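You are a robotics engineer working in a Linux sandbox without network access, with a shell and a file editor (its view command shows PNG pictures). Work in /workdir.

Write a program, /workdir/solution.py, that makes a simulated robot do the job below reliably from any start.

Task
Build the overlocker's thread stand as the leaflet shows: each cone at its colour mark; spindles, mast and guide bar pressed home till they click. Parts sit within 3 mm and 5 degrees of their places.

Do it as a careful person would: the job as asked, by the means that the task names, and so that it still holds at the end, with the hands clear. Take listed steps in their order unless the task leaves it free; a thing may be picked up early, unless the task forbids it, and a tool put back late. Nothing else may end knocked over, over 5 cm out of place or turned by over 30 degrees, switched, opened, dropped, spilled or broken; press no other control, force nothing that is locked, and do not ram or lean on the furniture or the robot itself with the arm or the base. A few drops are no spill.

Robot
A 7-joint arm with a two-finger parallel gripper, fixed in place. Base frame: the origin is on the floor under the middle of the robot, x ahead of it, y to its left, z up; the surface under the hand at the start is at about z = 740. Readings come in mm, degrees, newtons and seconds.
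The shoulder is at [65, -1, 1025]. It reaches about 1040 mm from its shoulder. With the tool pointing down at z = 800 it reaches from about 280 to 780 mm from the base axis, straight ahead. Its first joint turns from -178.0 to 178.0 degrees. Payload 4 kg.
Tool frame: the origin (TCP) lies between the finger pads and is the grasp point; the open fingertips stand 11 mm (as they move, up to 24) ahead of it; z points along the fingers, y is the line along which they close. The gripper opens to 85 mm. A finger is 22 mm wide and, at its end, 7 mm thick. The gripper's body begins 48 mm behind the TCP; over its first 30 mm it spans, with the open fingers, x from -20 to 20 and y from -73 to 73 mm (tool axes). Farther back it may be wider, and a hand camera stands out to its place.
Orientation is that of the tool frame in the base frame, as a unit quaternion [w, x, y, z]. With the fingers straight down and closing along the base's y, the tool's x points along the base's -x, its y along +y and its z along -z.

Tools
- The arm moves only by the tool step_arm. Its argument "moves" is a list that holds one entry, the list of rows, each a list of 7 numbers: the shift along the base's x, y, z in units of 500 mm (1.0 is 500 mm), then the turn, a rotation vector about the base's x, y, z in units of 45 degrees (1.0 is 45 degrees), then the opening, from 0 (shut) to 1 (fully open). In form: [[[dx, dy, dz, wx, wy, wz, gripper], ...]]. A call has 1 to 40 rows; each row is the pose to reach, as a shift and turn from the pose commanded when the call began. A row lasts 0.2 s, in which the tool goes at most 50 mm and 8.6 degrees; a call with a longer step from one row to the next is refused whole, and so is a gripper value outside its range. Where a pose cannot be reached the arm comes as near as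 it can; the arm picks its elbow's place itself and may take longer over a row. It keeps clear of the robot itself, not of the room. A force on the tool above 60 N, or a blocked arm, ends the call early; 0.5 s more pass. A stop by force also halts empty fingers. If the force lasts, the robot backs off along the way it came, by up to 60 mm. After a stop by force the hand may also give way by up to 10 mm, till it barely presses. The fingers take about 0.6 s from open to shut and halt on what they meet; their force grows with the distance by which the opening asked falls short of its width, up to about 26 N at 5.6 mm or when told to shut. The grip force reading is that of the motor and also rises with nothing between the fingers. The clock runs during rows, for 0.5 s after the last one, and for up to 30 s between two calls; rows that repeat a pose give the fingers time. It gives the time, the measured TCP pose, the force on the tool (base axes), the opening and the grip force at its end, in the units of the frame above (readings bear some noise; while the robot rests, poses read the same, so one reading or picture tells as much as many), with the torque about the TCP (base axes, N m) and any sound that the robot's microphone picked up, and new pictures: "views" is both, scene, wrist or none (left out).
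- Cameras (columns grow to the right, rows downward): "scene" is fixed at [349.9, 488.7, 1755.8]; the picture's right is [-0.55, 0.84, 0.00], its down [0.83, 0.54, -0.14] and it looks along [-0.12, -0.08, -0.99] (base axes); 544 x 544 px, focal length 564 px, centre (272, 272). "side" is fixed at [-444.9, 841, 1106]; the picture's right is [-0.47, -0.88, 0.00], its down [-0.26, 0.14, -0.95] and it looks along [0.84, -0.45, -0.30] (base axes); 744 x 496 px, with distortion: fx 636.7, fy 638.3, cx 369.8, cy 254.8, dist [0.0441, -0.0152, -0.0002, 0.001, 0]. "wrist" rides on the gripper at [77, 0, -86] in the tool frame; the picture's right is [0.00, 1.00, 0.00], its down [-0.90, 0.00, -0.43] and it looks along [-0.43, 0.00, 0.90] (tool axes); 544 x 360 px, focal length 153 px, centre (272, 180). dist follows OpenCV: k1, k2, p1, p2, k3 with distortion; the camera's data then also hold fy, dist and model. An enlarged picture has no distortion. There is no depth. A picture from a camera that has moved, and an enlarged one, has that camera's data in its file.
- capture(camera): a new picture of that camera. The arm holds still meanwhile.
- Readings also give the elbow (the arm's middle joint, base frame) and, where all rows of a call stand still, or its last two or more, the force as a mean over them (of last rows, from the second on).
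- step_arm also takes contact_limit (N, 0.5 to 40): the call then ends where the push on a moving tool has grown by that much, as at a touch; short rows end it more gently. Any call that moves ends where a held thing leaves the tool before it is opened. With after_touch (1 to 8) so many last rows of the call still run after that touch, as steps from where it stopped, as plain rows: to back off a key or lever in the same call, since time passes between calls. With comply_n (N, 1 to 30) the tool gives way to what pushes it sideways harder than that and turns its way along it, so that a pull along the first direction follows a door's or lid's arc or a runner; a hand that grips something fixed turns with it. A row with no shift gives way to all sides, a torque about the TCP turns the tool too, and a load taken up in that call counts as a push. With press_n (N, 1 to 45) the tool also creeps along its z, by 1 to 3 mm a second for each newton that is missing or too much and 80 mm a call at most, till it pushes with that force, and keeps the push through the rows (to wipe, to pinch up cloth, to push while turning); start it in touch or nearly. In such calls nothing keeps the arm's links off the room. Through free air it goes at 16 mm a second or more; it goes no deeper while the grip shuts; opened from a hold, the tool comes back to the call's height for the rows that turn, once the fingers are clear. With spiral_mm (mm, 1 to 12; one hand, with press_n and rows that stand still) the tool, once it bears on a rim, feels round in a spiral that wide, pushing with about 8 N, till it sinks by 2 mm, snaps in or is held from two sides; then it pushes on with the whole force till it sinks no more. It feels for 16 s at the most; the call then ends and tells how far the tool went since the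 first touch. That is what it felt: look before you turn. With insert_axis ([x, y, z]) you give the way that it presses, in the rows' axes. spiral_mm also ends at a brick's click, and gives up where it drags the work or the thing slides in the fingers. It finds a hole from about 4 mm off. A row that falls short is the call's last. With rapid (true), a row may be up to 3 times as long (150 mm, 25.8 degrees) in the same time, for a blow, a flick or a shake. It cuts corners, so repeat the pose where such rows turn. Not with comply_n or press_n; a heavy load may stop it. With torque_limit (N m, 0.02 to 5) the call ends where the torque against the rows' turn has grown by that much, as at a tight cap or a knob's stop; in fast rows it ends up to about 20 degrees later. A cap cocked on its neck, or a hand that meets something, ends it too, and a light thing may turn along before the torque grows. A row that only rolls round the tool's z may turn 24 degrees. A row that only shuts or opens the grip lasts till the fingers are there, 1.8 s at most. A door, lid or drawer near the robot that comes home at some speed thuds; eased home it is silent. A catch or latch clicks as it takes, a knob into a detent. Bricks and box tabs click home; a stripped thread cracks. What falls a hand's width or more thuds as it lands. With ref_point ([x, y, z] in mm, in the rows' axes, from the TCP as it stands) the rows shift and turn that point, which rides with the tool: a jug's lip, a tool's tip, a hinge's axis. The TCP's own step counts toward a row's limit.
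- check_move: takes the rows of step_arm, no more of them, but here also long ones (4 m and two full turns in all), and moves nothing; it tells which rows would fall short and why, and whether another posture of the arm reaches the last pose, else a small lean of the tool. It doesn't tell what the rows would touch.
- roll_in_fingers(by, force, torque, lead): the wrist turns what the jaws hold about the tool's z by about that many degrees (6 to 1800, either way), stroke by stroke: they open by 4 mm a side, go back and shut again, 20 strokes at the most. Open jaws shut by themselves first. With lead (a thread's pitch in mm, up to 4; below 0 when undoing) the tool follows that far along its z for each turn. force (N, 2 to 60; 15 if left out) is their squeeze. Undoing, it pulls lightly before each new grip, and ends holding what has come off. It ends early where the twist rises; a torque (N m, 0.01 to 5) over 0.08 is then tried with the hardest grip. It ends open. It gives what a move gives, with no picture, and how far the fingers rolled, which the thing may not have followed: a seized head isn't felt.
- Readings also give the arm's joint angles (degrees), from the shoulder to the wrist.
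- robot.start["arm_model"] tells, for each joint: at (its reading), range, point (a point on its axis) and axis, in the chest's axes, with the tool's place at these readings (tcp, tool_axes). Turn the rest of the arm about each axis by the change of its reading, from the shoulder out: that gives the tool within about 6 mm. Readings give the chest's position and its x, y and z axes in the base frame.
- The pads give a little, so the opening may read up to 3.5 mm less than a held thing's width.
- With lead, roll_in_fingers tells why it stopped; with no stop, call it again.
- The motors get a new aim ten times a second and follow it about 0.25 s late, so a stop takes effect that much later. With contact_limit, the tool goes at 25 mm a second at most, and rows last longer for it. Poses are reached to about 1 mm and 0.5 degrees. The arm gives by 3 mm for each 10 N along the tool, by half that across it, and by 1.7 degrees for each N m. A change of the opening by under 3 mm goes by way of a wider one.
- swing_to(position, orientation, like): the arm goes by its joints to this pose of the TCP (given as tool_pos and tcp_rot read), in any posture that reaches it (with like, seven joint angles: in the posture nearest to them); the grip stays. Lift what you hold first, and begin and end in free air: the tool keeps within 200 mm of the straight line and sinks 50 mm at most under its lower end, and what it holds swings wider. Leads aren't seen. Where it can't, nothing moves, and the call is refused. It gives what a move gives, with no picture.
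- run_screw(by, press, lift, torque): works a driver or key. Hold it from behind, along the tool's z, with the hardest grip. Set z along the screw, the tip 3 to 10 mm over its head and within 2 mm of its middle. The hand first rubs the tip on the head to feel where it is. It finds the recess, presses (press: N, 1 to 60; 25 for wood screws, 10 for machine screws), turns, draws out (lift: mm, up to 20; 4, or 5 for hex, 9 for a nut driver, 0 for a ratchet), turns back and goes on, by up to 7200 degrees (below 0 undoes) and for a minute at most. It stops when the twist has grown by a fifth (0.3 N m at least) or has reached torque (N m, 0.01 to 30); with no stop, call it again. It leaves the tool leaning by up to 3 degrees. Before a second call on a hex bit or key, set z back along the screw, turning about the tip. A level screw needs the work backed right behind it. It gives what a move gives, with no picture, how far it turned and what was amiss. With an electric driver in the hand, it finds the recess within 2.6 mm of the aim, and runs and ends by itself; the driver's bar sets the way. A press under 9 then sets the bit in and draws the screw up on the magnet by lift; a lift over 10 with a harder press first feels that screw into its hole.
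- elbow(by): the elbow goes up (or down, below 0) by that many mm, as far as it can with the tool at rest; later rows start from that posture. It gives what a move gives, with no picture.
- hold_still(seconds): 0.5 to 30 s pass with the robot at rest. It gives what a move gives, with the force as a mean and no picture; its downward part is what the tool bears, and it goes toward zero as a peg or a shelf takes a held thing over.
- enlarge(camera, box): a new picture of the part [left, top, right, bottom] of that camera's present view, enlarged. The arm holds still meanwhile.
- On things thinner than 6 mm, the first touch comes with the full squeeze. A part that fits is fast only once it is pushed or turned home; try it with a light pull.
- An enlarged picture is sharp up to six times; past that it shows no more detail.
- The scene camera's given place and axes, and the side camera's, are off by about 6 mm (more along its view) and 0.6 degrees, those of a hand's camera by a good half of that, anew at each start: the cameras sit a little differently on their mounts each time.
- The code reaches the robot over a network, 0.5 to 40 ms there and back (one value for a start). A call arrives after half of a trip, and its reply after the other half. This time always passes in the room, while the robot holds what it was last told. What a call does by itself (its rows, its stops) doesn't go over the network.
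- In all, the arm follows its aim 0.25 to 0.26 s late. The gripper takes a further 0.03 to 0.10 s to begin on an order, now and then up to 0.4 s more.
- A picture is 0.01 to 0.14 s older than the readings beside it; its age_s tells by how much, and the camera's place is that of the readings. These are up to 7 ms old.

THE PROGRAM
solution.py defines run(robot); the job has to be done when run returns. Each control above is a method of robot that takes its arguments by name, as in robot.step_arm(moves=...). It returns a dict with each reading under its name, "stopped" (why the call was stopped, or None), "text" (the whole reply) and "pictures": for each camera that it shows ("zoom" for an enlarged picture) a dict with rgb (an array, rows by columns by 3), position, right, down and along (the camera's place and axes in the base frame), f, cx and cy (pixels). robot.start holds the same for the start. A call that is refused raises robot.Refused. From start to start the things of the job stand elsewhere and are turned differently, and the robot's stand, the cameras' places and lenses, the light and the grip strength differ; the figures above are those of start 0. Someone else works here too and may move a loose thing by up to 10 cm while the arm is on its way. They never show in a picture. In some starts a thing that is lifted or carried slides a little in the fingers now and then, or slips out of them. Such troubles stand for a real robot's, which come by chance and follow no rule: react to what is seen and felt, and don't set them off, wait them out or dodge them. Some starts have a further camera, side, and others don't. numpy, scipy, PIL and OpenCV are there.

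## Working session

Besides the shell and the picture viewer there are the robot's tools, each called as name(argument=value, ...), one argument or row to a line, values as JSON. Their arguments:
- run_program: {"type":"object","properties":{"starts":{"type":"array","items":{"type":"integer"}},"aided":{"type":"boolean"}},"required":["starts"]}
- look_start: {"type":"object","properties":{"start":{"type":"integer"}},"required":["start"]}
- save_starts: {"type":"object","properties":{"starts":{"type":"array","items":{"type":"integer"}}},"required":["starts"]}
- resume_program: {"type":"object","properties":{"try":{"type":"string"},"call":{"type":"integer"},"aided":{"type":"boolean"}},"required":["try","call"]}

Start 0 reads:
clock: 0.0
tool_pos: [110.0, 446.7, 990.0]
tcp_rot: [0.0, 0.0, 1.0, 0.0]
wrist_force: [-0.6, -0.5, 0.0]
moment: [-0.01, -0.01, 0.01]
grip_width: 85.2
grasp_force: 0.1
joint angles: [80.6, 22.1, -4.1, 89.6, 1.7, 68.4, 95.0]
elbow: [90.9, 156.4, 1415.1]
chest position: [-0.1, 0.0, 1024.7]
chest axes: [[1.0, 0.0, 0.0], [0.0, 1.0, 0.0], [0.0, 0.0, 1.0]]
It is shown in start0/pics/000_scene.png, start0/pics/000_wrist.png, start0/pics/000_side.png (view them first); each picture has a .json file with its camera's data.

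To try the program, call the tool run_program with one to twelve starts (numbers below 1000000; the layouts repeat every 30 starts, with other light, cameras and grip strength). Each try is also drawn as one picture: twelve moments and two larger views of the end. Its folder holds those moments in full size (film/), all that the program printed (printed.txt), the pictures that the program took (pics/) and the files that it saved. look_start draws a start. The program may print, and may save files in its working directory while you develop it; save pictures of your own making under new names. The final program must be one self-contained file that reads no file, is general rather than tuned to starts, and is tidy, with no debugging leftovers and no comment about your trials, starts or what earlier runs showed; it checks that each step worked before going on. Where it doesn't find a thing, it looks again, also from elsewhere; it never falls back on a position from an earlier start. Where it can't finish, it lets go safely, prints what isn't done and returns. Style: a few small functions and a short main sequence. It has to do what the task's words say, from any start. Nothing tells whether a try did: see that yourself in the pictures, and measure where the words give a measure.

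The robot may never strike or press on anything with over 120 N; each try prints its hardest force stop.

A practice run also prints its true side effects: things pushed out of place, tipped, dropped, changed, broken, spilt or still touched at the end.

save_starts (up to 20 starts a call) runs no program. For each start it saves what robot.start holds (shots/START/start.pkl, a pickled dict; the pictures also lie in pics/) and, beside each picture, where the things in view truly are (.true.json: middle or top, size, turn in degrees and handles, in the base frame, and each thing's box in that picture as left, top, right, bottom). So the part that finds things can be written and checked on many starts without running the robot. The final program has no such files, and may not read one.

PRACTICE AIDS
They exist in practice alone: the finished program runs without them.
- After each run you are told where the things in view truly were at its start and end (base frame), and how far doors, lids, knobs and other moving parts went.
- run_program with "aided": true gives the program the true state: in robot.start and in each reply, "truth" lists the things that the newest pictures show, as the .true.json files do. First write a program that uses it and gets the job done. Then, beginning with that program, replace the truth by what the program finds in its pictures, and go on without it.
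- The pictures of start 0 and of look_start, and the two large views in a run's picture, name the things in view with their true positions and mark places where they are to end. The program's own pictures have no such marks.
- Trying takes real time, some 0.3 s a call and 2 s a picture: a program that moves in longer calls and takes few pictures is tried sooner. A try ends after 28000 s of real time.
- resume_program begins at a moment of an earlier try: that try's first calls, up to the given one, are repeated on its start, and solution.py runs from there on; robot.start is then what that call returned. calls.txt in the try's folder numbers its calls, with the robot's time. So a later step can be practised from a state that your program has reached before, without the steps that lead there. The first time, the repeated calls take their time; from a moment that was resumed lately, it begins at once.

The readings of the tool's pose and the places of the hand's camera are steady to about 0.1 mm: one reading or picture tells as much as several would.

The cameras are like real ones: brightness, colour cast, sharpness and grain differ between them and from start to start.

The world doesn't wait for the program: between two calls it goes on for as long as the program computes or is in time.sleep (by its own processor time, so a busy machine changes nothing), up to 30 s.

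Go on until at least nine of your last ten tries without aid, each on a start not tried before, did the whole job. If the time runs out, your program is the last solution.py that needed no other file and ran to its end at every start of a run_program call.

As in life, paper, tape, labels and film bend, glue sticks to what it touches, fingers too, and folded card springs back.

```bash
cd /workdir; ls -laR . | head -50; cat start0/pics/*.json; nproc; free -g; python3 -c "import cv2, scipy, numpy, sys; print(cv2.__version__, scipy.__version__, numpy.__version__, sys.version)"
```

```text
.:
total 16
drwxr-xr-x  4 agent agent 4096 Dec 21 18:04 .
drwxr-xr-x 22 root  root  4096 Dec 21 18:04 ..
drwxr-xr-x  2 agent agent 4096 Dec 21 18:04 pics
drwxr-xr-x  3 agent agent 4096 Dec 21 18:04 start0

./pics:
total 8
drwxr-xr-x 2 agent agent 4096 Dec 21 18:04 .
drwxr-xr-x 4 agent agent 4096 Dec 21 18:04 ..

./start0:
total 12
drwxr-xr-x 3 agent agent 4096 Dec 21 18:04 .
drwxr-xr-x 4 agent agent 4096 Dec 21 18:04 ..
drwxr-xr-x 2 agent agent 4096 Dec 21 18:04 pics

./start0/pics:
total 1176
drwxr-xr-x 2 agent agent   4096 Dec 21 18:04 .
drwxr-xr-x 3 agent agent   4096 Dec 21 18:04 ..
-rw-r--r-- 1 agent agent    194 Jan  1  1970 000_scene.json
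-rw-r--r-- 1 agent agent 415321 Jan  1  1970 000_scene.png
-rw-r--r-- 1 agent agent    274 Jan  1  1970 000_side.json
-rw-r--r-- 1 agent agent 478258 Jan  1  1970 000_side.png
-rw-r--r-- 1 agent agent    194 Jan  1  1970 000_wrist.json
-rw-r--r-- 1 agent agent 284119 Jan  1  1970 000_wrist.png
{"position": [349.9, 488.7, 1755.8], "right": [-0.5471, 0.8371, 0.0], "down": [0.829, 0.5418, -0.1383], "along": [-0.1158, -0.0757, -0.9904], "f": 563.9, "cx": 272.0, "cy": 272.0, "age_s": 0.04}{"position": [-444.9, 841.0, 1106.0], "right": [-0.4713, -0.882, 0.0], "down": [-0.2625, 0.1403, -0.9547], "along": [0.842, -0.4499, -0.2976], "f": 636.7, "cx": 369.8, "cy": 254.8, "fy": 638.3, "dist": [0.0441, -0.0152, -0.0002, 0.001, 0], "model": "radial", "age_s": 0.041}{"position": [33.4, 447.0, 1076.2], "right": [0.0014, 1.0, -0.0003], "down": [0.9031, -0.0012, 0.4295], "along": [0.4295, -0.0008, -0.9031], "f": 153.4, "cx": 272.0, "cy": 180.0, "age_s": 0.021}2
               total        used        free      shared  buff/cache   available
Mem:               3           0           3           0           0           3
Swap:              0           0           0
4.12.0 1.16.1 2.3.5 3.13.15 (main, Aug  5 2026, 12:25:43) [GCC 15.3.0]
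```

View /workdir/start0/pics/000_scene.png

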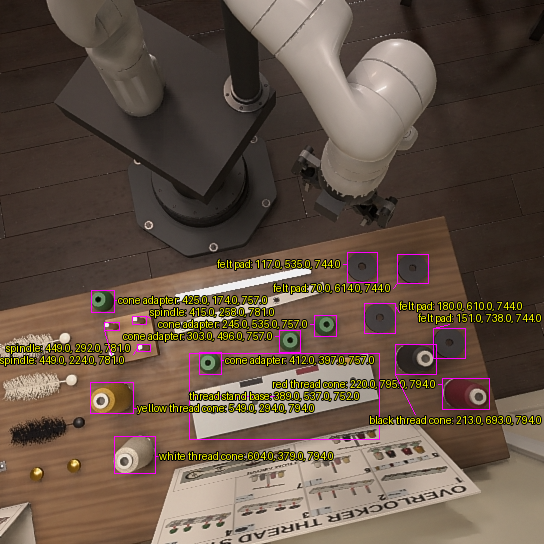

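View /workdir/start0/pics/000_wrist.png

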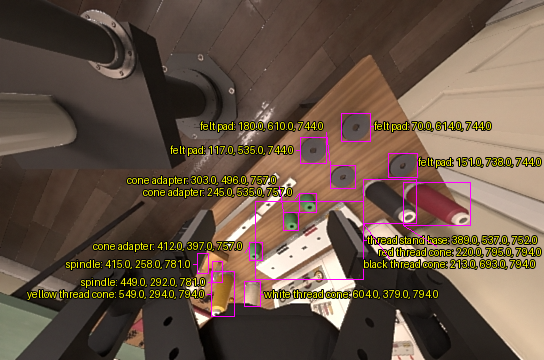

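View /workdir/start0/pics/000_side.png

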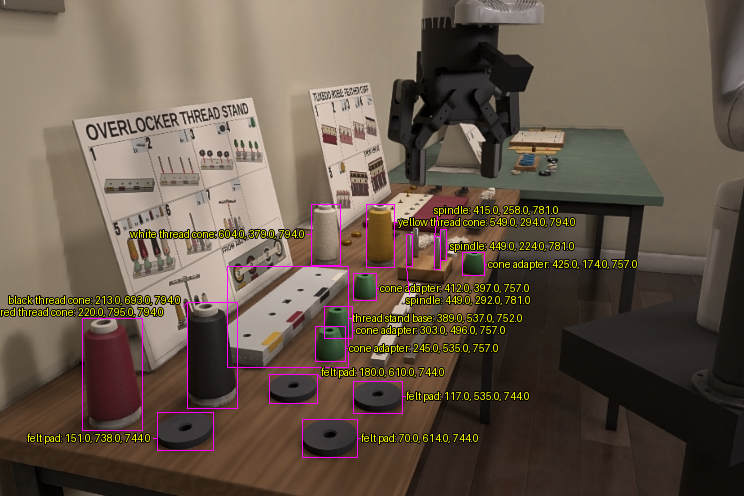

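save_starts(
  starts=[0,1,2,3,4,5,6,7,8,9,10,11,12,13,14,15,16,17,18,19],
)

```text
shots/0: start.pkl, pics/000_scene.true.json, pics/000_wrist.true.json, pics/000_side.true.json
shots/1: start.pkl, pics/000_scene.true.json, pics/000_wrist.true.json, pics/000_side.true.json
shots/2: start.pkl, pics/000_scene.true.json, pics/000_wrist.true.json, pics/000_side.true.json
shots/3: start.pkl, pics/000_scene.true.json, pics/000_wrist.true.json, pics/000_side.true.json
shots/4: start.pkl, pics/000_scene.true.json, pics/000_wrist.true.json, pics/000_side.true.json
shots/5: start.pkl, pics/000_scene.true.json, pics/000_wrist.true.json, pics/000_side.true.json
shots/6: start.pkl, pics/000_scene.true.json, pics/000_wrist.true.json, pics/000_side.true.json
shots/7: start.pkl, pics/000_scene.true.json, pics/000_wrist.true.json, pics/000_side.true.json
shots/8: start.pkl, pics/000_scene.true.json, pics/000_wrist.true.json, pics/000_side.true.json
shots/9: start.pkl, pics/000_scene.true.json, pics/000_wrist.true.json, pics/000_side.true.json
shots/10: start.pkl, pics/000_scene.true.json, pics/000_wrist.true.json, pics/000_side.true.json
shots/11: start.pkl, pics/000_scene.true.json, pics/000_wrist.true.json, pics/000_side.true.json
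shots/12: start.pkl, pics/000_scene.true.json, pics/000_wrist.true.json, pics/000_side.true.json
shots/13: start.pkl, pics/000_scene.true.json, pics/000_wrist.true.json, pics/000_side.true.json
shots/14: start.pkl, pics/000_scene.true.json, pics/000_wrist.true.json, pics/000_side.true.json
shots/15: start.pkl, pics/000_scene.true.json, pics/000_wrist.true.json, pics/000_side.true.json
shots/16: start.pkl, pics/000_scene.true.json, pics/000_wrist.true.json, pics/000_side.true.json
shots/17: start.pkl, pics/000_scene.true.json, pics/000_wrist.true.json, pics/000_side.true.json
shots/18: start.pkl, pics/000_scene.true.json, pics/000_wrist.true.json, pics/000_side.true.json
shots/19: start.pkl, pics/000_scene.true.json, pics/000_wrist.true.json, pics/000_side.true.json
```

```bash
cd /workdir; cat > solution.py <<'E'
def run(robot):
    print(robot.start.keys())
    for k,v in robot.start.items():
        if k!='pictures': print(k, v)
    r=robot.enlarge(camera='side', box=[60,80,320,380])
    print(r['text'])
    r=robot.enlarge(camera='side', box=[80,130,190,220])
    r=robot.enlarge(camera='side', box=[170,110,280,200])
    r=robot.enlarge(camera='side', box=[100,190,210,280])
    r=robot.enlarge(camera='side', box=[190,170,300,260])
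    r=robot.enlarge(camera='side', box=[140,250,250,340])
    r=robot.enlarge(camera='side', box=[200,220,310,310])
    r=robot.enlarge(camera='scene', box=[150,400,490,544])
    r=robot.enlarge(camera='scene', box=[160,250,340,330])
    r=robot.enlarge(camera='scene', box=[180,330,390,450])
    r=robot.enlarge(camera='scene', box=[80,280,180,380])
E
```

```text
(no output)
```

run_program(
  starts=[0],
  aided=true,
)

```text
start 0: the program ran to its end; ended at 1 s after 11 calls; force stops 0; side effects: none; picture: runs/002_start0/film.png
truly, at the start (base frame, mm): thread stand base middle [389.0, 537.0, 752.0], turned -45.0 degrees; felt pad middle [70.0, 614.0, 744.0], turned -149.0 degrees; cone adapter middle [245.0, 535.0, 757.0], turned 80.0 degrees; yellow thread cone middle [549.0, 294.0, 794.0], turned 109.0 degrees; felt pad middle [117.0, 535.0, 744.0], turned -119.0 degrees; cone adapter middle [412.0, 397.0, 757.0], turned 10.0 degrees; red thread cone middle [220.0, 795.0, 794.0], turned 41.0 degrees; felt pad middle [151.0, 738.0, 744.0], turned 45.0 degrees; cone adapter middle [303.0, 496.0, 757.0], turned -127.0 degrees; black thread cone middle [213.0, 693.0, 794.0], turned -118.0 degrees; felt pad middle [180.0, 610.0, 744.0], turned 147.0 degrees; cone adapter middle [425.0, 174.0, 757.0], turned -129.0 degrees; white thread cone middle [604.0, 379.0, 794.0], turned -144.0 degrees; spindle middle [415.0, 258.0, 781.0], turned 135.0 degrees; spindle middle [449.0, 292.0, 781.0], turned 135.0 degrees; spindle middle [449.0, 224.0, 781.0], turned 135.0 degrees
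truly, at the end (base frame, mm): thread stand base middle [389.0, 537.0, 752.0], turned -45.0 degrees; felt pad middle [70.0, 614.0, 744.0], turned -149.0 degrees; cone adapter middle [245.0, 535.0, 757.0], turned 80.0 degrees; yellow thread cone middle [549.0, 294.0, 794.0], turned 109.0 degrees; felt pad middle [117.0, 535.0, 744.0], turned -119.0 degrees; cone adapter middle [412.0, 397.0, 757.0], turned 10.0 degrees; red thread cone middle [220.0, 795.0, 794.0], turned 41.0 degrees; felt pad middle [151.0, 738.0, 744.0], turned 45.0 degrees; cone adapter middle [303.0, 496.0, 757.0], turned -127.0 degrees; black thread cone middle [213.0, 693.0, 794.0], turned -118.0 degrees; felt pad middle [180.0, 610.0, 744.0], turned 147.0 degrees; cone adapter middle [425.0, 174.0, 757.0], turned -129.0 degrees; white thread cone middle [604.0, 379.0, 794.0], turned -144.0 degrees; spindle middle [415.0, 258.0, 781.0], turned 135.0 degrees; spindle middle [449.0, 292.0, 781.0], turned 135.0 degrees; spindle middle [449.0, 224.0, 781.0], turned 135.0 degrees
w': 109.0, 'tilt': 0, 'foot_top_z': [740.0, 848.0]}, {'name': 'felt pad', 'centre': [117.0, 535.0, 744.0], 'size': [54.0, 51.0, 8.0], 'yaw': -119.0, 'tilt': 0, 'foot_top_z': [740.0, 748.0]}, {'name': 'cone adapter', 'centre': [412.0, 397.0, 757.0], 'size': [38.0, 36.0, 34.0], 'yaw': 10.0, 'tilt': 0, 'foot_top_z': [740.0, 774.0]}, {'name': 'red thread cone', 'centre': [220.0, 795.0, 794.0], 'size': [52.0, 49.0, 108.0], 'yaw': 41.0, 'tilt': 0, 'foot_top_z': [740.0, 848.0]}, {'name': 'felt pad', 'centre': [151.0, 738.0, 744.0], 'size': [54.0, 51.0, 8.0], 'yaw': 45.0, 'tilt': 0, 'foot_top_z': [740.0, 748.0]}, {'name': 'cone adapter', 'centre': [303.0, 496.0, 757.0], 'size': [38.0, 36.0, 34.0], 'yaw': -127.0, 'tilt': 0, 'foot_top_z':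 [740.0, 774.0]}, {'name': 'black thread cone', 'centre': [213.0, 693.0, 794.0], 'size': [52.0, 49.0, 108.0], 'yaw': -118.0, 'tilt': 0, 'foot_top_z': [740.0, 848.0]}, {'name': 'felt pad', 'centre': [180.0, 610.0, 744.0], 'size': [54.0, 51.0, 8.0], 'yaw': 147.0, 'tilt': 0, 'foot_top_z': [740.0, 748.0]}, {'name': 'cone adapter', 'centre': [425.0, 174.0, 757.0], 'size': [38.0, 36.0, 34.0], 'yaw': -129.0, 'tilt': 0, 'foot_top_z': [740.0, 774.0]}, {'name': 'white thread cone', 'centre': [604.0, 379.0, 794.0], 'size': [52.0, 49.0, 108.0], 'yaw': -144.0, 'tilt': 0, 'foot_top_z': [740.0, 848.0]}, {'name': 'spindle', 'centre': [415.0, 258.0, 781.0], 'size': [10.0, 10.0, 74.0], 'yaw': 135.0, 'tilt': 0, 'foot_top_z': [744.0, 818.0]}, {'name': 'spindle', 'centre': [449.0, 292.0, 781.0], 'size': [10.0, 10.0, 74.0], 'yaw': 135.0, 'tilt': 0, 'foot_top_z': [744.0, 818.0]}, {'name': 'spindle', 'centre': [449.0, 224.0, 781.0], 'size': [10.0, 10.0, 74.0], 'yaw': 135.0, 'tilt': 0, 'foot_top_z': [744.0, 818.0]}]
arm_model {'at': [80.55, 22.07, -4.15, 89.6, 1.67, 68.38, 94.98], 'range': [[-175.0, 175.0], [-126.0, 126.0], [-175.0, 175.0], [2.0, 145.0], [-175.0, 175.0], [-117.0, 117.0], [-175.0, 175.0]], 'point': [[60.0, 0.0, -128.4], [65.3, -0.9, 0.0], [84.6, 76.0, 195.0], [91.2, 154.7, 390.1], [101.7, 348.3, 313.5], [110.1, 446.4, 274.5], [109.9, 446.5, 107.0]], 'axis': [[0.0, 0.0, 1.0], [-0.9864, 0.1641, 0.0], [-0.0617, -0.3707, -0.9267], [-0.9949, 0.0976, 0.0272], [-0.0808, -0.9262, 0.3684], [-0.9962, 0.087, 0.0001], [0.0001, 0.0, 1.0]], 'slides': [False, False, False, False, False, False, False], 'tcp': [109.9, 446.5, -35.0], 'tool_axes': [[-1.0, 0.0001, 0.0001], [0.0001, 1.0, 0.0], [-0.0001, 0.0, -1.0]]}
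1.68 times; it has an f, cx and cy of its own
```

```bash
cd /workdir; ls -R runs | head -60; cat runs/002_start0/printed.txt | cut -c1-1500; cat shots/0/pics/000_scene.true.json | head -c 3000
```

```text
runs:
002_start0

runs/002_start0:
calls.txt
film
film.png
pics
printed.txt
solution.py

runs/002_start0/film:
00_0s.png
01_0s.png
02_0s.png
03_0s.png
04_0s.png
05_0s.png
06_1s.png
07_1s.png
08_1s.png
09_1s.png
10_1s.png
11_1s.png

runs/002_start0/pics:
000_scene.json
000_scene.png
000_side.json
000_side.png
000_wrist.json
000_wrist.png
001_zoom.json
001_zoom.png
002_zoom.json
002_zoom.png
003_zoom.json
003_zoom.png
004_zoom.json
004_zoom.png
005_zoom.json
005_zoom.png
006_zoom.json
006_zoom.png
007_zoom.json
007_zoom.png
008_zoom.json
008_zoom.png
009_zoom.json
009_zoom.png
010_zoom.json
010_zoom.png
011_zoom.json
011_zoom.png
dict_keys(['stopped', 'text', 'clock', 'tool_pos', 'tcp_rot', 'wrist_force', 'moment', 'grip_width', 'grasp_force', 'joint angles', 'elbow', 'chest position', 'chest axes', 'truth', 'pictures', 'arm_model'])
stopped None
text clock: 0.0
tool_pos: [110.0, 446.7, 990.0]
tcp_rot: [0.0, 0.0, 1.0, 0.0]
wrist_force: [-0.6, -0.5, 0.0]
moment: [-0.01, -0.01, 0.01]
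grip_width: 85.2
grasp_force: 0.1
joint angles: [80.6, 22.1, -4.1, 89.6, 1.7, 68.4, 95.0]
elbow: [90.9, 156.4, 1415.1]
chest position: [-0.1, 0.0, 1024.7]
chest axes: [[1.0, 0.0, 0.0], [0.0, 1.0, 0.0], [0.0, 0.0, 1.0]]
clock 0.0
tool_pos [110.0, 446.7, 990.0]
tcp_rot [0.0, 0.0, 1.0, 0.0]
wrist_force [-0.6, -0.5, 0.0]
moment [-0.01, -0.01, 0.01]
grip_width 85.2
grasp_force 0.1
joint angles [80.6, 22.1, -4.1, 89.6, 1.7, 68.4, 95.0]
elbow [90.9, 156.4, 1415.1]
chest position [-0.1, 0.0, 1024.7]
chest axes [[1.0, 0.0, 0.0], [0.0, 1.0, 0.0], [0.0, 0.0, 1.0]]
truth [{'name': 'thread stand base', 'centre': [389.0, 537.0, 752.0], 'size': [320.0, 80.0, 24.0], 'yaw': -45.0, 'tilt': 0, 'foot_top_z': [740.0, 764.0]}, {'name': 'felt pad', 'centre': [70.0, 614.0, 744.0], 'size': [54.0, 51.0, 8.0], 'yaw': -149.0, 'tilt': 0, 'foot_top_z': [740.0, 748.0]}, {'name': 'cone adapter', 'centre': [245.0, 535.0, 757.0], 'size': [38.0, 36.0, 34.0], 'yaw': 80.0, 'tilt': 0, 'foot_top_z': [740.0, 774.0]}, {'name': 'yellow thread cone', 'centre': [549.0, 294.0, 794.0], 'size': [52.0, 49.0, 108.0], 'yaw': 109.0, 'tilt': 0, 'foot_top_z': [740.0, 848.0]}, {'name': 'felt pad', 'centre': [117.0, 535.0, 744.0], 'size': [54.0, 51.0, 8.0], 'yaw': -119.0, 'tilt': 0, 'foot_top_z': [740.0, 748.0]}, {'name': 'cone adapter', 'centre': [412.0, 397.0, 757.0], 'size': [38.0, 36.0, 34.0], 'yaw': 10.0, 'tilt': 0, 'foot_top_z': [740.0, 774.0]}, {'name': 'red thread cone', 'centre': [220.0, 795.0, 794.0], 'size': [52.0, 49.0, 108.0], 'yaw': 41.0, 'tilt': 0, 'foot_top_z': [740.0, 848.0]}, {'name': 'felt pad', 'centre': [151.0, 738.0, 744.0], 'size': [54.0, 51.0, 8.0], 'yaw': 45.0, 'tilt': 0, 'foot_top_z': [740.0, 748.0]}, {'name': 'cone adapter', 'centre': [303.0, 496.0, 757.0], 'size': [38.0, 36.0, 34.0], 'yaw': -127.0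, 'tilt': 0, 'foot_top_z': [740.0, 774.0]}, {'name': 'black thread cone', 'centre': [213.0, 693.0, 794.0], 'size': [52.0, 49.0, 108.0], 'yaw': -118.0, 'tilt': 0, 'foot_top_z': [740.0, 848.0]}, {'name': 'felt pad', 'centre': [180.0, 610.0, 744.0], 'size': [54.
arm_model {'at': [80.55, 22.07, -4.15, 89.6, 1.67, 68.38, 94.98], 'range': [[-175.0, 175.0], [-126.0, 126.0], [-175.0, 175.0], [2.0, 145.0], [-175.0, 175.0], [-117.0, 117.0], [-175.0, 175.0]], 'point': [[60.0, 0.0, -128.4], [65.3, -0.9, 0.0], [84.6, 76.0, 195.0], [91.2, 154.7, 390.1], [101.7, 348.3, 313.5], [110.1, 446.4, 274.5], [109.9, 446.5, 107.0]], 'axis': [[0.0, 0.0, 1.0], [-0.9864, 0.1641, 0.0], [-0.0617, -0.3707, -0.9267], [-0.9949, 0.0976, 0.0272], [-0.0808, -0.9262, 0.3684], [-0.9962, 0.087, 0.0001], [0.0001, 0.0, 1.0]], 'slides': [False, False, False, False, False, False, False], 'tcp': [109.9, 446.5, -35.0], 'tool_axes': [[-1.0, 0.0001, 0.0001], [0.0001, 1.0, 0.0], [-0.0001, 0.0, -1.0]]}
1.68 times; it has an f, cx and cy of its own
{"time_s": 0.0, "things": [{"name": "thread stand base", "centre": [389.0, 537.0, 752.0], "size": [320.0, 80.0, 24.0], "yaw": -45.0, "tilt": 0, "foot_top_z": [740.0, 764.0], "box": [189, 353, 379, 439]}, {"name": "felt pad", "centre": [70.0, 614.0, 744.0], "size": [54.0, 51.0, 8.0], "yaw": -149.0, "tilt": 0, "foot_top_z": [740.0, 748.0], "box": [397, 254, 428, 283]}, {"name": "cone adapter", "centre": [245.0, 535.0, 757.0], "size": [38.0, 36.0, 34.0], "yaw": 80.0, "tilt": 0, "foot_top_z": [740.0, 774.0], "box": [314, 315, 336, 336]}, {"name": "yellow thread cone", "centre": [549.0, 294.0, 794.0], "size": [52.0, 49.0, 108.0], "yaw": 109.0, "tilt": 0, "foot_top_z": [740.0, 848.0], "box": [90, 382, 133, 413]}, {"name": "felt pad", "centre": [117.0, 535.0, 744.0], "size": [54.0,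 51.0, 8.0], "yaw": -119.0, "tilt": 0, "foot_top_z": [740.0, 748.0], "box": [347, 252, 377, 282]}, {"name": "cone adapter", "centre": [412.0, 397.0, 757.0], "size": [38.0, 36.0, 34.0], "yaw": 10.0, "tilt": 0, "foot_top_z": [740.0, 774.0], "box": [199, 352, 221, 374]}, {"name": "red thread cone", "centre": [220.0, 795.0, 794.0], "size": [52.0, 49.0, 108.0], "yaw": 41.0, "tilt": 0, "foot_top_z": [740.0, 848.0], "box": [442, 378, 489, 409]}, {"name": "felt pad", "centre": [151.0, 738.0, 744.0], "size": [54.0, 51.0, 8.0], "yaw": 45.0, "tilt": 0, "foot_top_z": [740.0, 748.0], "box": [433, 328, 465, 358]}, {"name": "cone adapter", "centre": [303.0, 496.0, 757.0], "size": [38.0, 36.0, 34.0], "yaw": -127.0, "tilt": 0, "foot_top_z": [740.0, 774.0], "box": [279, 330, 300, 352]}, {"name": "black thread cone", "centre": [213.0, 693.0, 794.0], "size": [52.0, 49.0, 108.0], "yaw": -118.0, "tilt": 0, "foot_top_z": [740.0, 848.0], "box": [395, 344, 436, 374]}, {"name": "felt pad", "centre": [180.0, 610.0, 744.0], "size": [54.0, 51.0, 8.0], "yaw": 147.0, "tilt": 0, "foot_top_z": [740.0, 748.0], "box": [364, 303, 395, 333]}, {"name": "cone adapter", "centre": [425.0, 174.0, 757.0], "size": [38.0, 36.0, 34.0], "yaw": -129.0, "tilt": 0, "foot_top_z": [740.0, 774.0], "box": [91, 290, 114, 312]}, {"name": "white thread cone", "centre": [604.0, 379.0, 794.0], "size": [52.0, 49.0, 108.0], "yaw": -144.0, "tilt": 0, "foot_top_z": [740.0, 848.0], "box": [114, 436, 155, 473]}, {"name": "spindle", "centre": [415.0, 258.0, 781.0], "size": [10.0, 10.0, 74.0], "yaw": 135.0, "tilt": 0, "foot_top_z": [744.0, 818.0], "box": [132, 316, 146, 324]}, {"name": "spindle", "centre": [449.0, 292.0, 781.0], "size": [10.0, 10.0, 74.0], "yaw": 135.0, "tilt": 0, "foot_top_z": [744.0, 818.0], "box": [137, 344, 150, 351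]}, {"name": "spindle", "centre": [449.0, 224.0, 781.0], "size": [10.0, 10.0, 74.0], "yaw": 135.0, "tilt": 0, "foot_top_z": [744.0, 818.0], "box": [104, 322, 119, 330]}]}
```

View /workdir/runs/002_start0/pics/001_zoom.png

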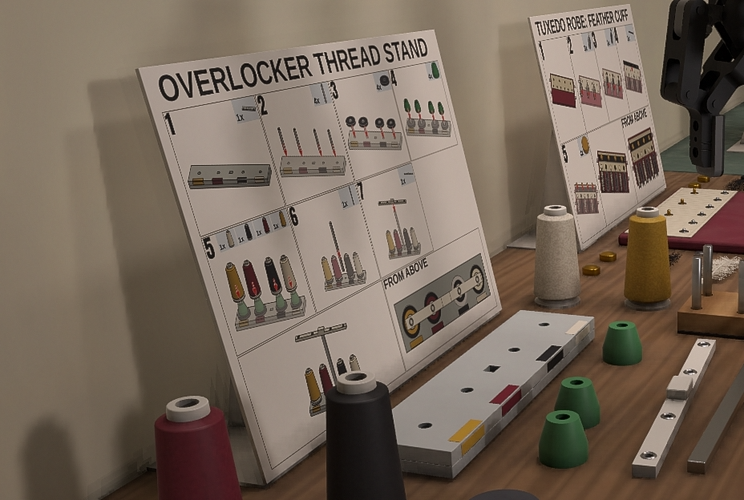

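View /workdir/runs/002_start0/pics/008_zoom.png

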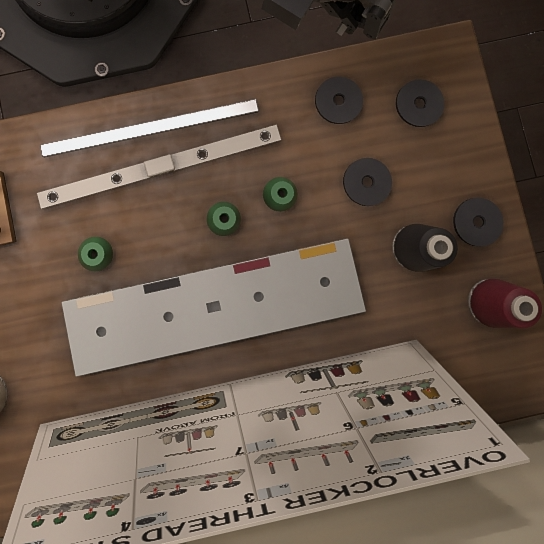

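View /workdir/runs/002_start0/pics/009_zoom.png

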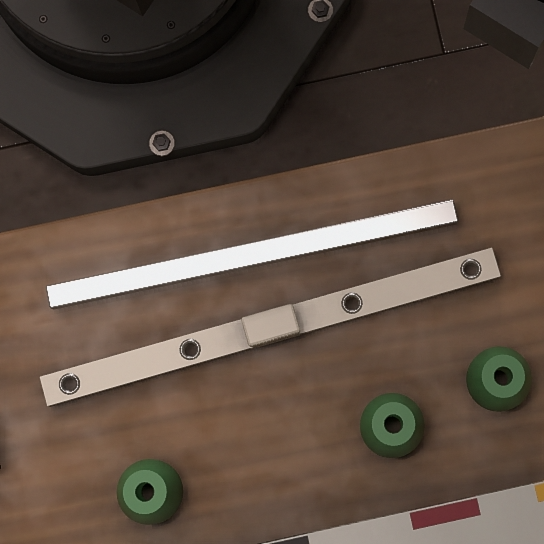

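View /workdir/runs/002_start0/pics/010_zoom.png

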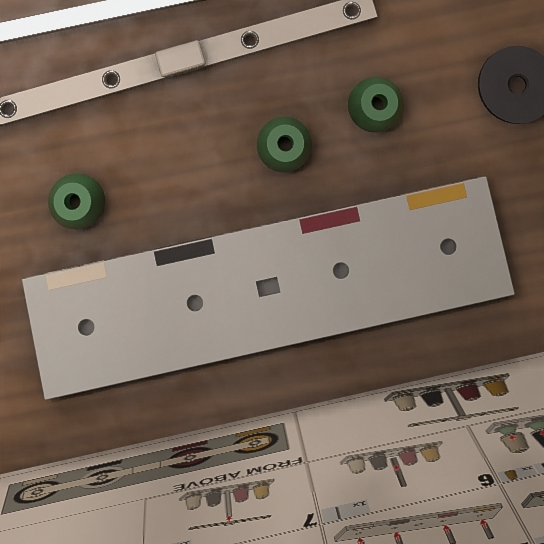

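View /workdir/runs/002_start0/pics/011_zoom.png

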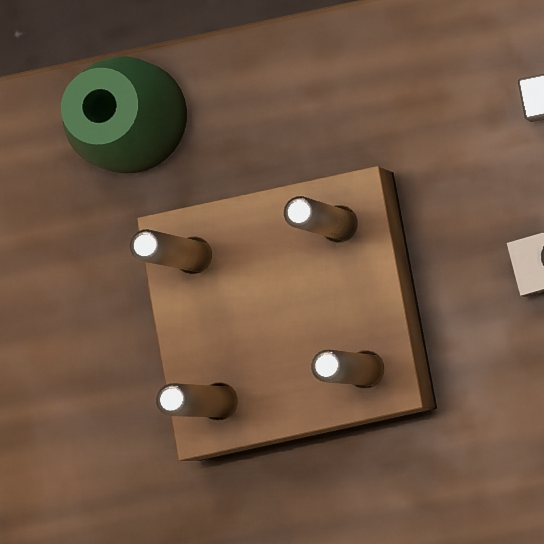

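```bash
cd /workdir/runs/002_start0/pics; python3 -c "
from PIL import Image
ims=[Image.open(f'00{i}_zoom.png') for i in range(2,8)]
W,H=ims[0].size
m=Image.new('RGB',(2*W,3*H))
for i,im in enumerate(ims): m.paste(im,((i%2)*W,(i//2)*H))
m.save('/workdir/pics/leaf.png')
"; cat 002_zoom.json; cat 009_zoom.json
```

```text
{"position": [-444.9, 841.0, 1106.0], "right": [-0.4713, -0.882, 0.0], "down": [-0.2625, 0.1403, -0.9547], "along": [0.842, -0.4499, -0.2976], "f": 3557.7, "cx": 1676.1, "cy": 692.4, "age_s": 0.085}{"position": [349.9, 488.7, 1755.8], "right": [-0.5471, 0.8371, 0.0], "down": [0.829, 0.5418, -0.1383], "along": [-0.1158, -0.0757, -0.9904], "f": 1704.3, "cx": 338.5, "cy": 217.6, "age_s": 0.045}
```

View /workdir/pics/leaf.png

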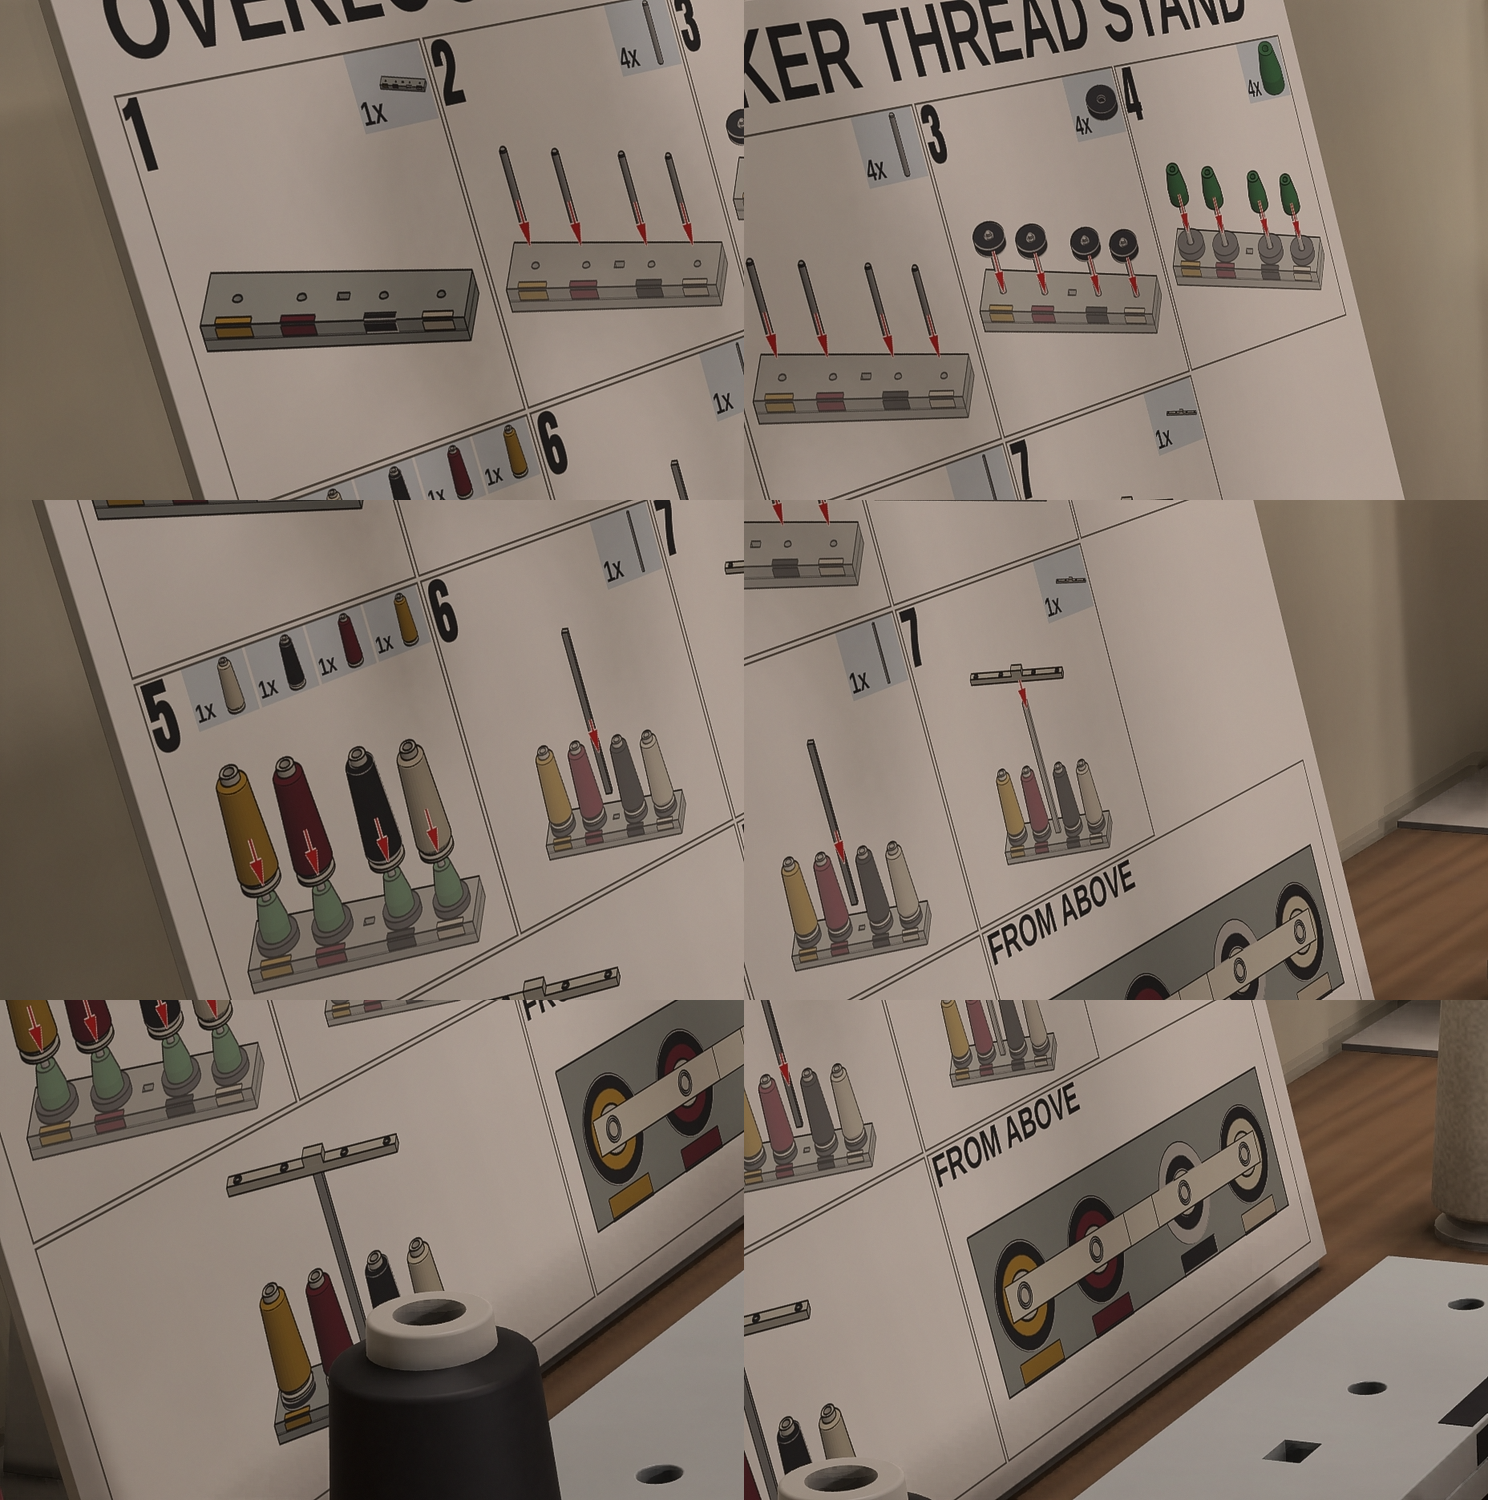

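```bash
cd /workdir; python3 -c "
from PIL import Image
import pickle
for k in range(0,20,6):
    m=Image.new('RGB',(3*544,2*544))
    for i in range(k,min(20,k+6)):
        s=pickle.load(open(f'shots/{i}/start.pkl','rb'))
        m.paste(Image.fromarray(s['pictures']['scene']['rgb']),(((i-k)%3)*544,((i-k)//3)*544))
    m.save(f'pics/scenes{k}.png')
import json
for i in range(20):
    s=pickle.load(open(f'shots/{i}/start.pkl','rb'))
    p=s['pictures']['scene']
    t=json.load(open(f'shots/{i}/pics/000_scene.true.json'))['things']
    b=[x for x in t if 'base' in x['name']]
    print(i,list(s['pictures']),s['tool_pos'],s['tcp_rot'],s['joint angles'],p['position'],p['along'],p['f'],p['rgb'].shape, s['pictures']['wrist']['f'])
    print('    ',b and (b[0]['centre'],b[0]['yaw'],b[0]['size']), len(t), sorted(set(x['name'] for x in t)))
"
```

```text
0 ['scene', 'wrist', 'side'] [110.0, 446.7, 990.0] [0.0, 0.0, 1.0, 0.0] [80.6, 22.1, -4.1, 89.6, 1.7, 68.4, 95.0] [ 349.9  488.7 1755.8] [-0.1158 -0.0757 -0.9904] 563.9 (544, 544, 3) 153.4
     ([389.0, 537.0, 752.0], -45.0, [320.0, 80.0, 24.0]) 16 ['black thread cone', 'cone adapter', 'felt pad', 'red thread cone', 'spindle', 'thread stand base', 'white thread cone', 'yellow thread cone']
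1 ['scene', 'wrist', 'side'] [422.3, 182.1, 1070.8] [0.0, 0.0, 1.0, 0.0] [1.7, 16.0, -33.2, 85.9, 8.8, 80.7, 144.6] [  49.3  433.4 1721.2] [ 0.2665  0.0338 -0.9632] 496.4 (544, 544, 3) 153.4
     ([397.0, 618.0, 752.0], -45.0, [320.0, 80.0, 24.0]) 16 ['black thread cone', 'cone adapter', 'felt pad', 'red thread cone', 'spindle', 'thread stand base', 'white thread cone', 'yellow thread cone']
2 ['scene', 'wrist', 'side'] [478.8, 257.4, 1063.0] [0.0, 0.0, 1.0, 0.0] [17.8, 27.1, -23.3, 70.3, 10.4, 84.6, 140.3] [ 712.1  340.5 1739.7] [-0.0818 -0.1873 -0.9789] 540.9 (544, 544, 3) 153.4
     ([716.0, 153.0, 752.0], -94.0, [320.0, 80.0, 24.0]) 16 ['black thread cone', 'cone adapter', 'felt pad', 'red thread cone', 'spindle', 'thread stand base', 'white thread cone', 'yellow thread cone']
3 ['scene', 'wrist', 'side'] [450.5, -92.0, 1033.1] [0.0, 0.0, 1.0, 0.0] [16.4, 15.3, 38.9, 94.1, -9.9, 74.1, -155.7] [ 205.6  321.  1756.8] [ 0.2515 -0.1587 -0.9548] 534.3 (544, 544, 3) 153.4
     ([607.0, 149.0, 752.0], -94.0, [320.0, 80.0, 24.0]) 16 ['black thread cone', 'cone adapter', 'felt pad', 'red thread cone', 'spindle', 'thread stand base', 'white thread cone', 'yellow thread cone']
4 ['scene', 'wrist', 'side'] [511.0, -185.4, 1000.2] [0.0, -0.001, 1.0, 0.0] [2.5, 29.6, 40.8, 81.8, -19.4, 75.8, -140.6] [ 248.9  209.3 1781.7] [ 0.2761 -0.0221 -0.9609] 594.6 (544, 544, 3) 153.4
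     ([676.0, 142.0, 752.0], -88.0, [320.0, 80.0, 24.0]) 16 ['black thread cone', 'cone adapter', 'felt pad', 'red thread cone', 'spindle', 'thread stand base', 'white thread cone', 'yellow thread cone']
5 ['scene', 'wrist', 'side'] [444.6, 131.5, 1025.0] [0.0, 0.0, 1.0, 0.0] [-20.9, 24.1, -57.3, 91.9, 20.8, 75.4, 140.5] [-125.4  447.8 1749.7] [ 0.3833 -0.0362 -0.9229] 515.1 (544, 544, 3) 153.4
     ([340.0, 473.0, 752.0], -44.0, [320.0, 80.0, 24.0]) 16 ['black thread cone', 'cone adapter', 'felt pad', 'red thread cone', 'spindle', 'thread stand base', 'white thread cone', 'yellow thread cone']
6 ['scene', 'wrist', 'side'] [407.8, 107.3, 1093.1] [0.0, 0.0, 1.0, 0.0] [-39.0, 25.5, -83.9, 88.6, 25.3, 88.6, 135.2] [  37.5  121.7 1757.7] [ 0.1988  0.3063 -0.9309] 615.0 (544, 544, 3) 153.4
     ([292.0, 509.0, 752.0], -44.0, [320.0, 80.0, 24.0]) 16 ['black thread cone', 'cone adapter', 'felt pad', 'red thread cone', 'spindle', 'thread stand base', 'white thread cone', 'yellow thread cone']
7 ['scene', 'wrist', 'side'] [-5.7, 376.3, 1079.9] [0.0, 0.0, 1.0, 0.0] [96.9, 9.9, -3.4, 89.3, 0.6, 80.8, 79.7] [ 244.9  241.8 1720.5] [ 0.0511  0.1781 -0.9827] 501.5 (544, 544, 3) 153.4
     ([449.0, 571.0, 752.0], -47.0, [320.0, 80.0, 24.0]) 16 ['black thread cone', 'cone adapter', 'felt pad', 'red thread cone', 'spindle', 'thread stand base', 'white thread cone', 'yellow thread cone']
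8 ['scene', 'wrist', 'side'] [483.3, 248.7, 1002.9] [0.0, 0.0, 1.0, 0.0] [16.9, 28.5, -21.7, 79.0, 10.6, 74.5, 140.9] [ 209.   441.5 1746.5] [ 0.0397 -0.0854 -0.9956] 537.1 (544, 544, 3) 153.4
     ([399.0, 479.0, 752.0], -42.0, [320.0, 80.0, 24.0]) 16 ['black thread cone', 'cone adapter', 'felt pad', 'red thread cone', 'spindle', 'thread stand base', 'white thread cone', 'yellow thread cone']
9 ['scene', 'wrist', 'side'] [483.3, 248.3, 987.0] [0.0, 0.0, 1.0, 0.0] [12.8, 30.4, -28.6, 80.8, 14.7, 72.5, 137.5] [ 202.6  150.8 1716.4] [-0.0022  0.3376 -0.9413] 463.8 (544, 544, 3) 153.4
     ([318.0, 547.0, 752.0], -44.0, [320.0, 80.0, 24.0]) 16 ['black thread cone', 'cone adapter', 'felt pad', 'red thread cone', 'spindle', 'thread stand base', 'white thread cone', 'yellow thread cone']
10 ['scene', 'wrist', 'side'] [456.1, 58.2, 1082.9] [0.0, 0.0, 1.0, 0.0] [-34.4, 22.2, -62.5, 84.4, 19.7, 85.2, 152.1] [ 224.5  244.  1789.4] [ 0.1221  0.2543 -0.9594] 604.7 (544, 544, 3) 153.4
     ([430.0, 575.0, 752.0], -47.0, [320.0, 80.0, 24.0]) 16 ['black thread cone', 'cone adapter', 'felt pad', 'red thread cone', 'spindle', 'thread stand base', 'white thread cone', 'yellow thread cone']
11 ['scene', 'wrist', 'side'] [60.5, 455.9, 990.0] [0.0, 0.0, 1.0, 0.0] [88.0, 22.8, -2.5, 88.3, 1.0, 68.8, 89.3] [ 265.   109.4 1760.2] [ 0.0485  0.3741 -0.9261] 717.4 (544, 544, 3) 153.4
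     ([309.0, 566.0, 752.0], -46.0, [320.0, 80.0, 24.0]) 16 ['black thread cone', 'cone adapter', 'felt pad', 'red thread cone', 'spindle', 'thread stand base', 'white thread cone', 'yellow thread cone']
12 ['scene', 'wrist', 'side'] [432.6, 155.7, 1026.9] [0.0, 0.0, 1.0, 0.0] [-5.2, 18.2, -37.3, 92.4, 11.4, 73.3, 146.0] [ -72.5  263.  1754.7] [ 0.3363  0.1512 -0.9295] 577.0 (544, 544, 3) 153.4
     ([385.0, 501.0, 752.0], -47.0, [320.0, 80.0, 24.0]) 16 ['black thread cone', 'cone adapter', 'felt pad', 'red thread cone', 'spindle', 'thread stand base', 'white thread cone', 'yellow thread cone']
13 ['scene', 'wrist', 'side'] [550.5, 10.3, 995.7] [0.001, 0.0, 1.0, 0.0] [-35.4, 47.8, -77.0, 79.1, 46.3, 87.9, 142.1] [ 226.9  392.8 1818.3] [ 0.1004 -0.0077 -0.9949] 454.8 (544, 544, 3) 153.4
     ([437.0, 561.0, 752.0], -49.0, [320.0, 80.0, 24.0]) 16 ['black thread cone', 'cone adapter', 'felt pad', 'red thread cone', 'spindle', 'thread stand base', 'white thread cone', 'yellow thread cone']
14 ['scene', 'wrist', 'side'] [204.7, 412.0, 989.1] [0.001, 0.0, 1.0, 0.001] [67.5, 20.4, -4.2, 92.2, 1.7, 67.3, 107.9] [ 177.1   25.2 2074.4] [ 0.1297  0.3375 -0.9323] 737.5 (544, 544, 3) 153.4
     ([391.0, 552.0, 752.0], -43.0, [320.0, 80.0, 24.0]) 16 ['black thread cone', 'cone adapter', 'felt pad', 'red thread cone', 'spindle', 'thread stand base', 'white thread cone', 'yellow thread cone']
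15 ['scene', 'wrist', 'side'] [220.5, 403.7, 1069.7] [0.0, 0.0, 1.0, 0.0] [67.7, 17.1, -0.6, 81.7, 0.2, 81.2, 111.7] [ 376.4  560.  1767.3] [-0.0652 -0.1467 -0.987 ] 489.7 (544, 544, 3) 153.4
     ([349.0, 518.0, 752.0], -45.0, [320.0, 80.0, 24.0]) 16 ['black thread cone', 'cone adapter', 'felt pad', 'red thread cone', 'spindle', 'thread stand base', 'white thread cone', 'yellow thread cone']
16 ['scene', 'wrist', 'side'] [429.0, 165.2, 1080.4] [0.0, 0.0, 1.0, 0.0] [0.8, 15.3, -30.9, 84.6, 7.9, 82.2, 148.2] [ -13.2  374.8 1717.7] [ 0.3423  0.0987 -0.9344] 487.3 (544, 544, 3) 153.4
     ([412.0, 615.0, 752.0], -46.0, [320.0, 80.0, 24.0]) 16 ['black thread cone', 'cone adapter', 'felt pad', 'red thread cone', 'spindle', 'thread stand base', 'white thread cone', 'yellow thread cone']
17 ['scene', 'wrist', 'side'] [341.2, 308.3, 1074.6] [0.0, 0.0, 1.0, 0.0] [45.3, 14.8, -2.9, 84.0, 0.8, 81.3, 131.8] [ -38.4  357.6 1802.2] [ 0.2775  0.1201 -0.9532] 519.8 (544, 544, 3) 153.4
     ([333.0, 533.0, 752.0], -47.0, [320.0, 80.0, 24.0]) 16 ['black thread cone', 'cone adapter', 'felt pad', 'red thread cone', 'spindle', 'thread stand base', 'white thread cone', 'yellow thread cone']
18 ['scene', 'wrist', 'side'] [457.3, -50.4, 1061.2] [0.001, 0.0, 1.0, 0.0] [120.0, -44.4, 79.7, 90.7, 43.9, 96.6, 142.1] [ 331.5  336.9 1759.1] [ 0.2963 -0.1529 -0.9428] 568.1 (544, 544, 3) 153.4
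     ([724.0, 156.0, 752.0], -92.0, [320.0, 80.0, 24.0]) 16 ['black thread cone', 'cone adapter', 'felt pad', 'red thread cone', 'spindle', 'thread stand base', 'white thread cone', 'yellow thread cone']
19 ['scene', 'wrist', 'side'] [199.2, 414.2, 1077.0] [0.0, 0.0, 1.0, 0.0] [71.0, 17.3, -0.4, 80.0, 0.1, 82.7, 108.6] [ 287.4  452.3 1824. ] [ 0.0166 -0.0716 -0.9973] 474.1 (544, 544, 3) 153.4
     ([372.0, 518.0, 752.0], -45.0, [320.0, 80.0, 24.0]) 16 ['black thread cone', 'cone adapter', 'felt pad', 'red thread cone', 'spindle', 'thread stand base', 'white thread cone', 'yellow thread cone']
```

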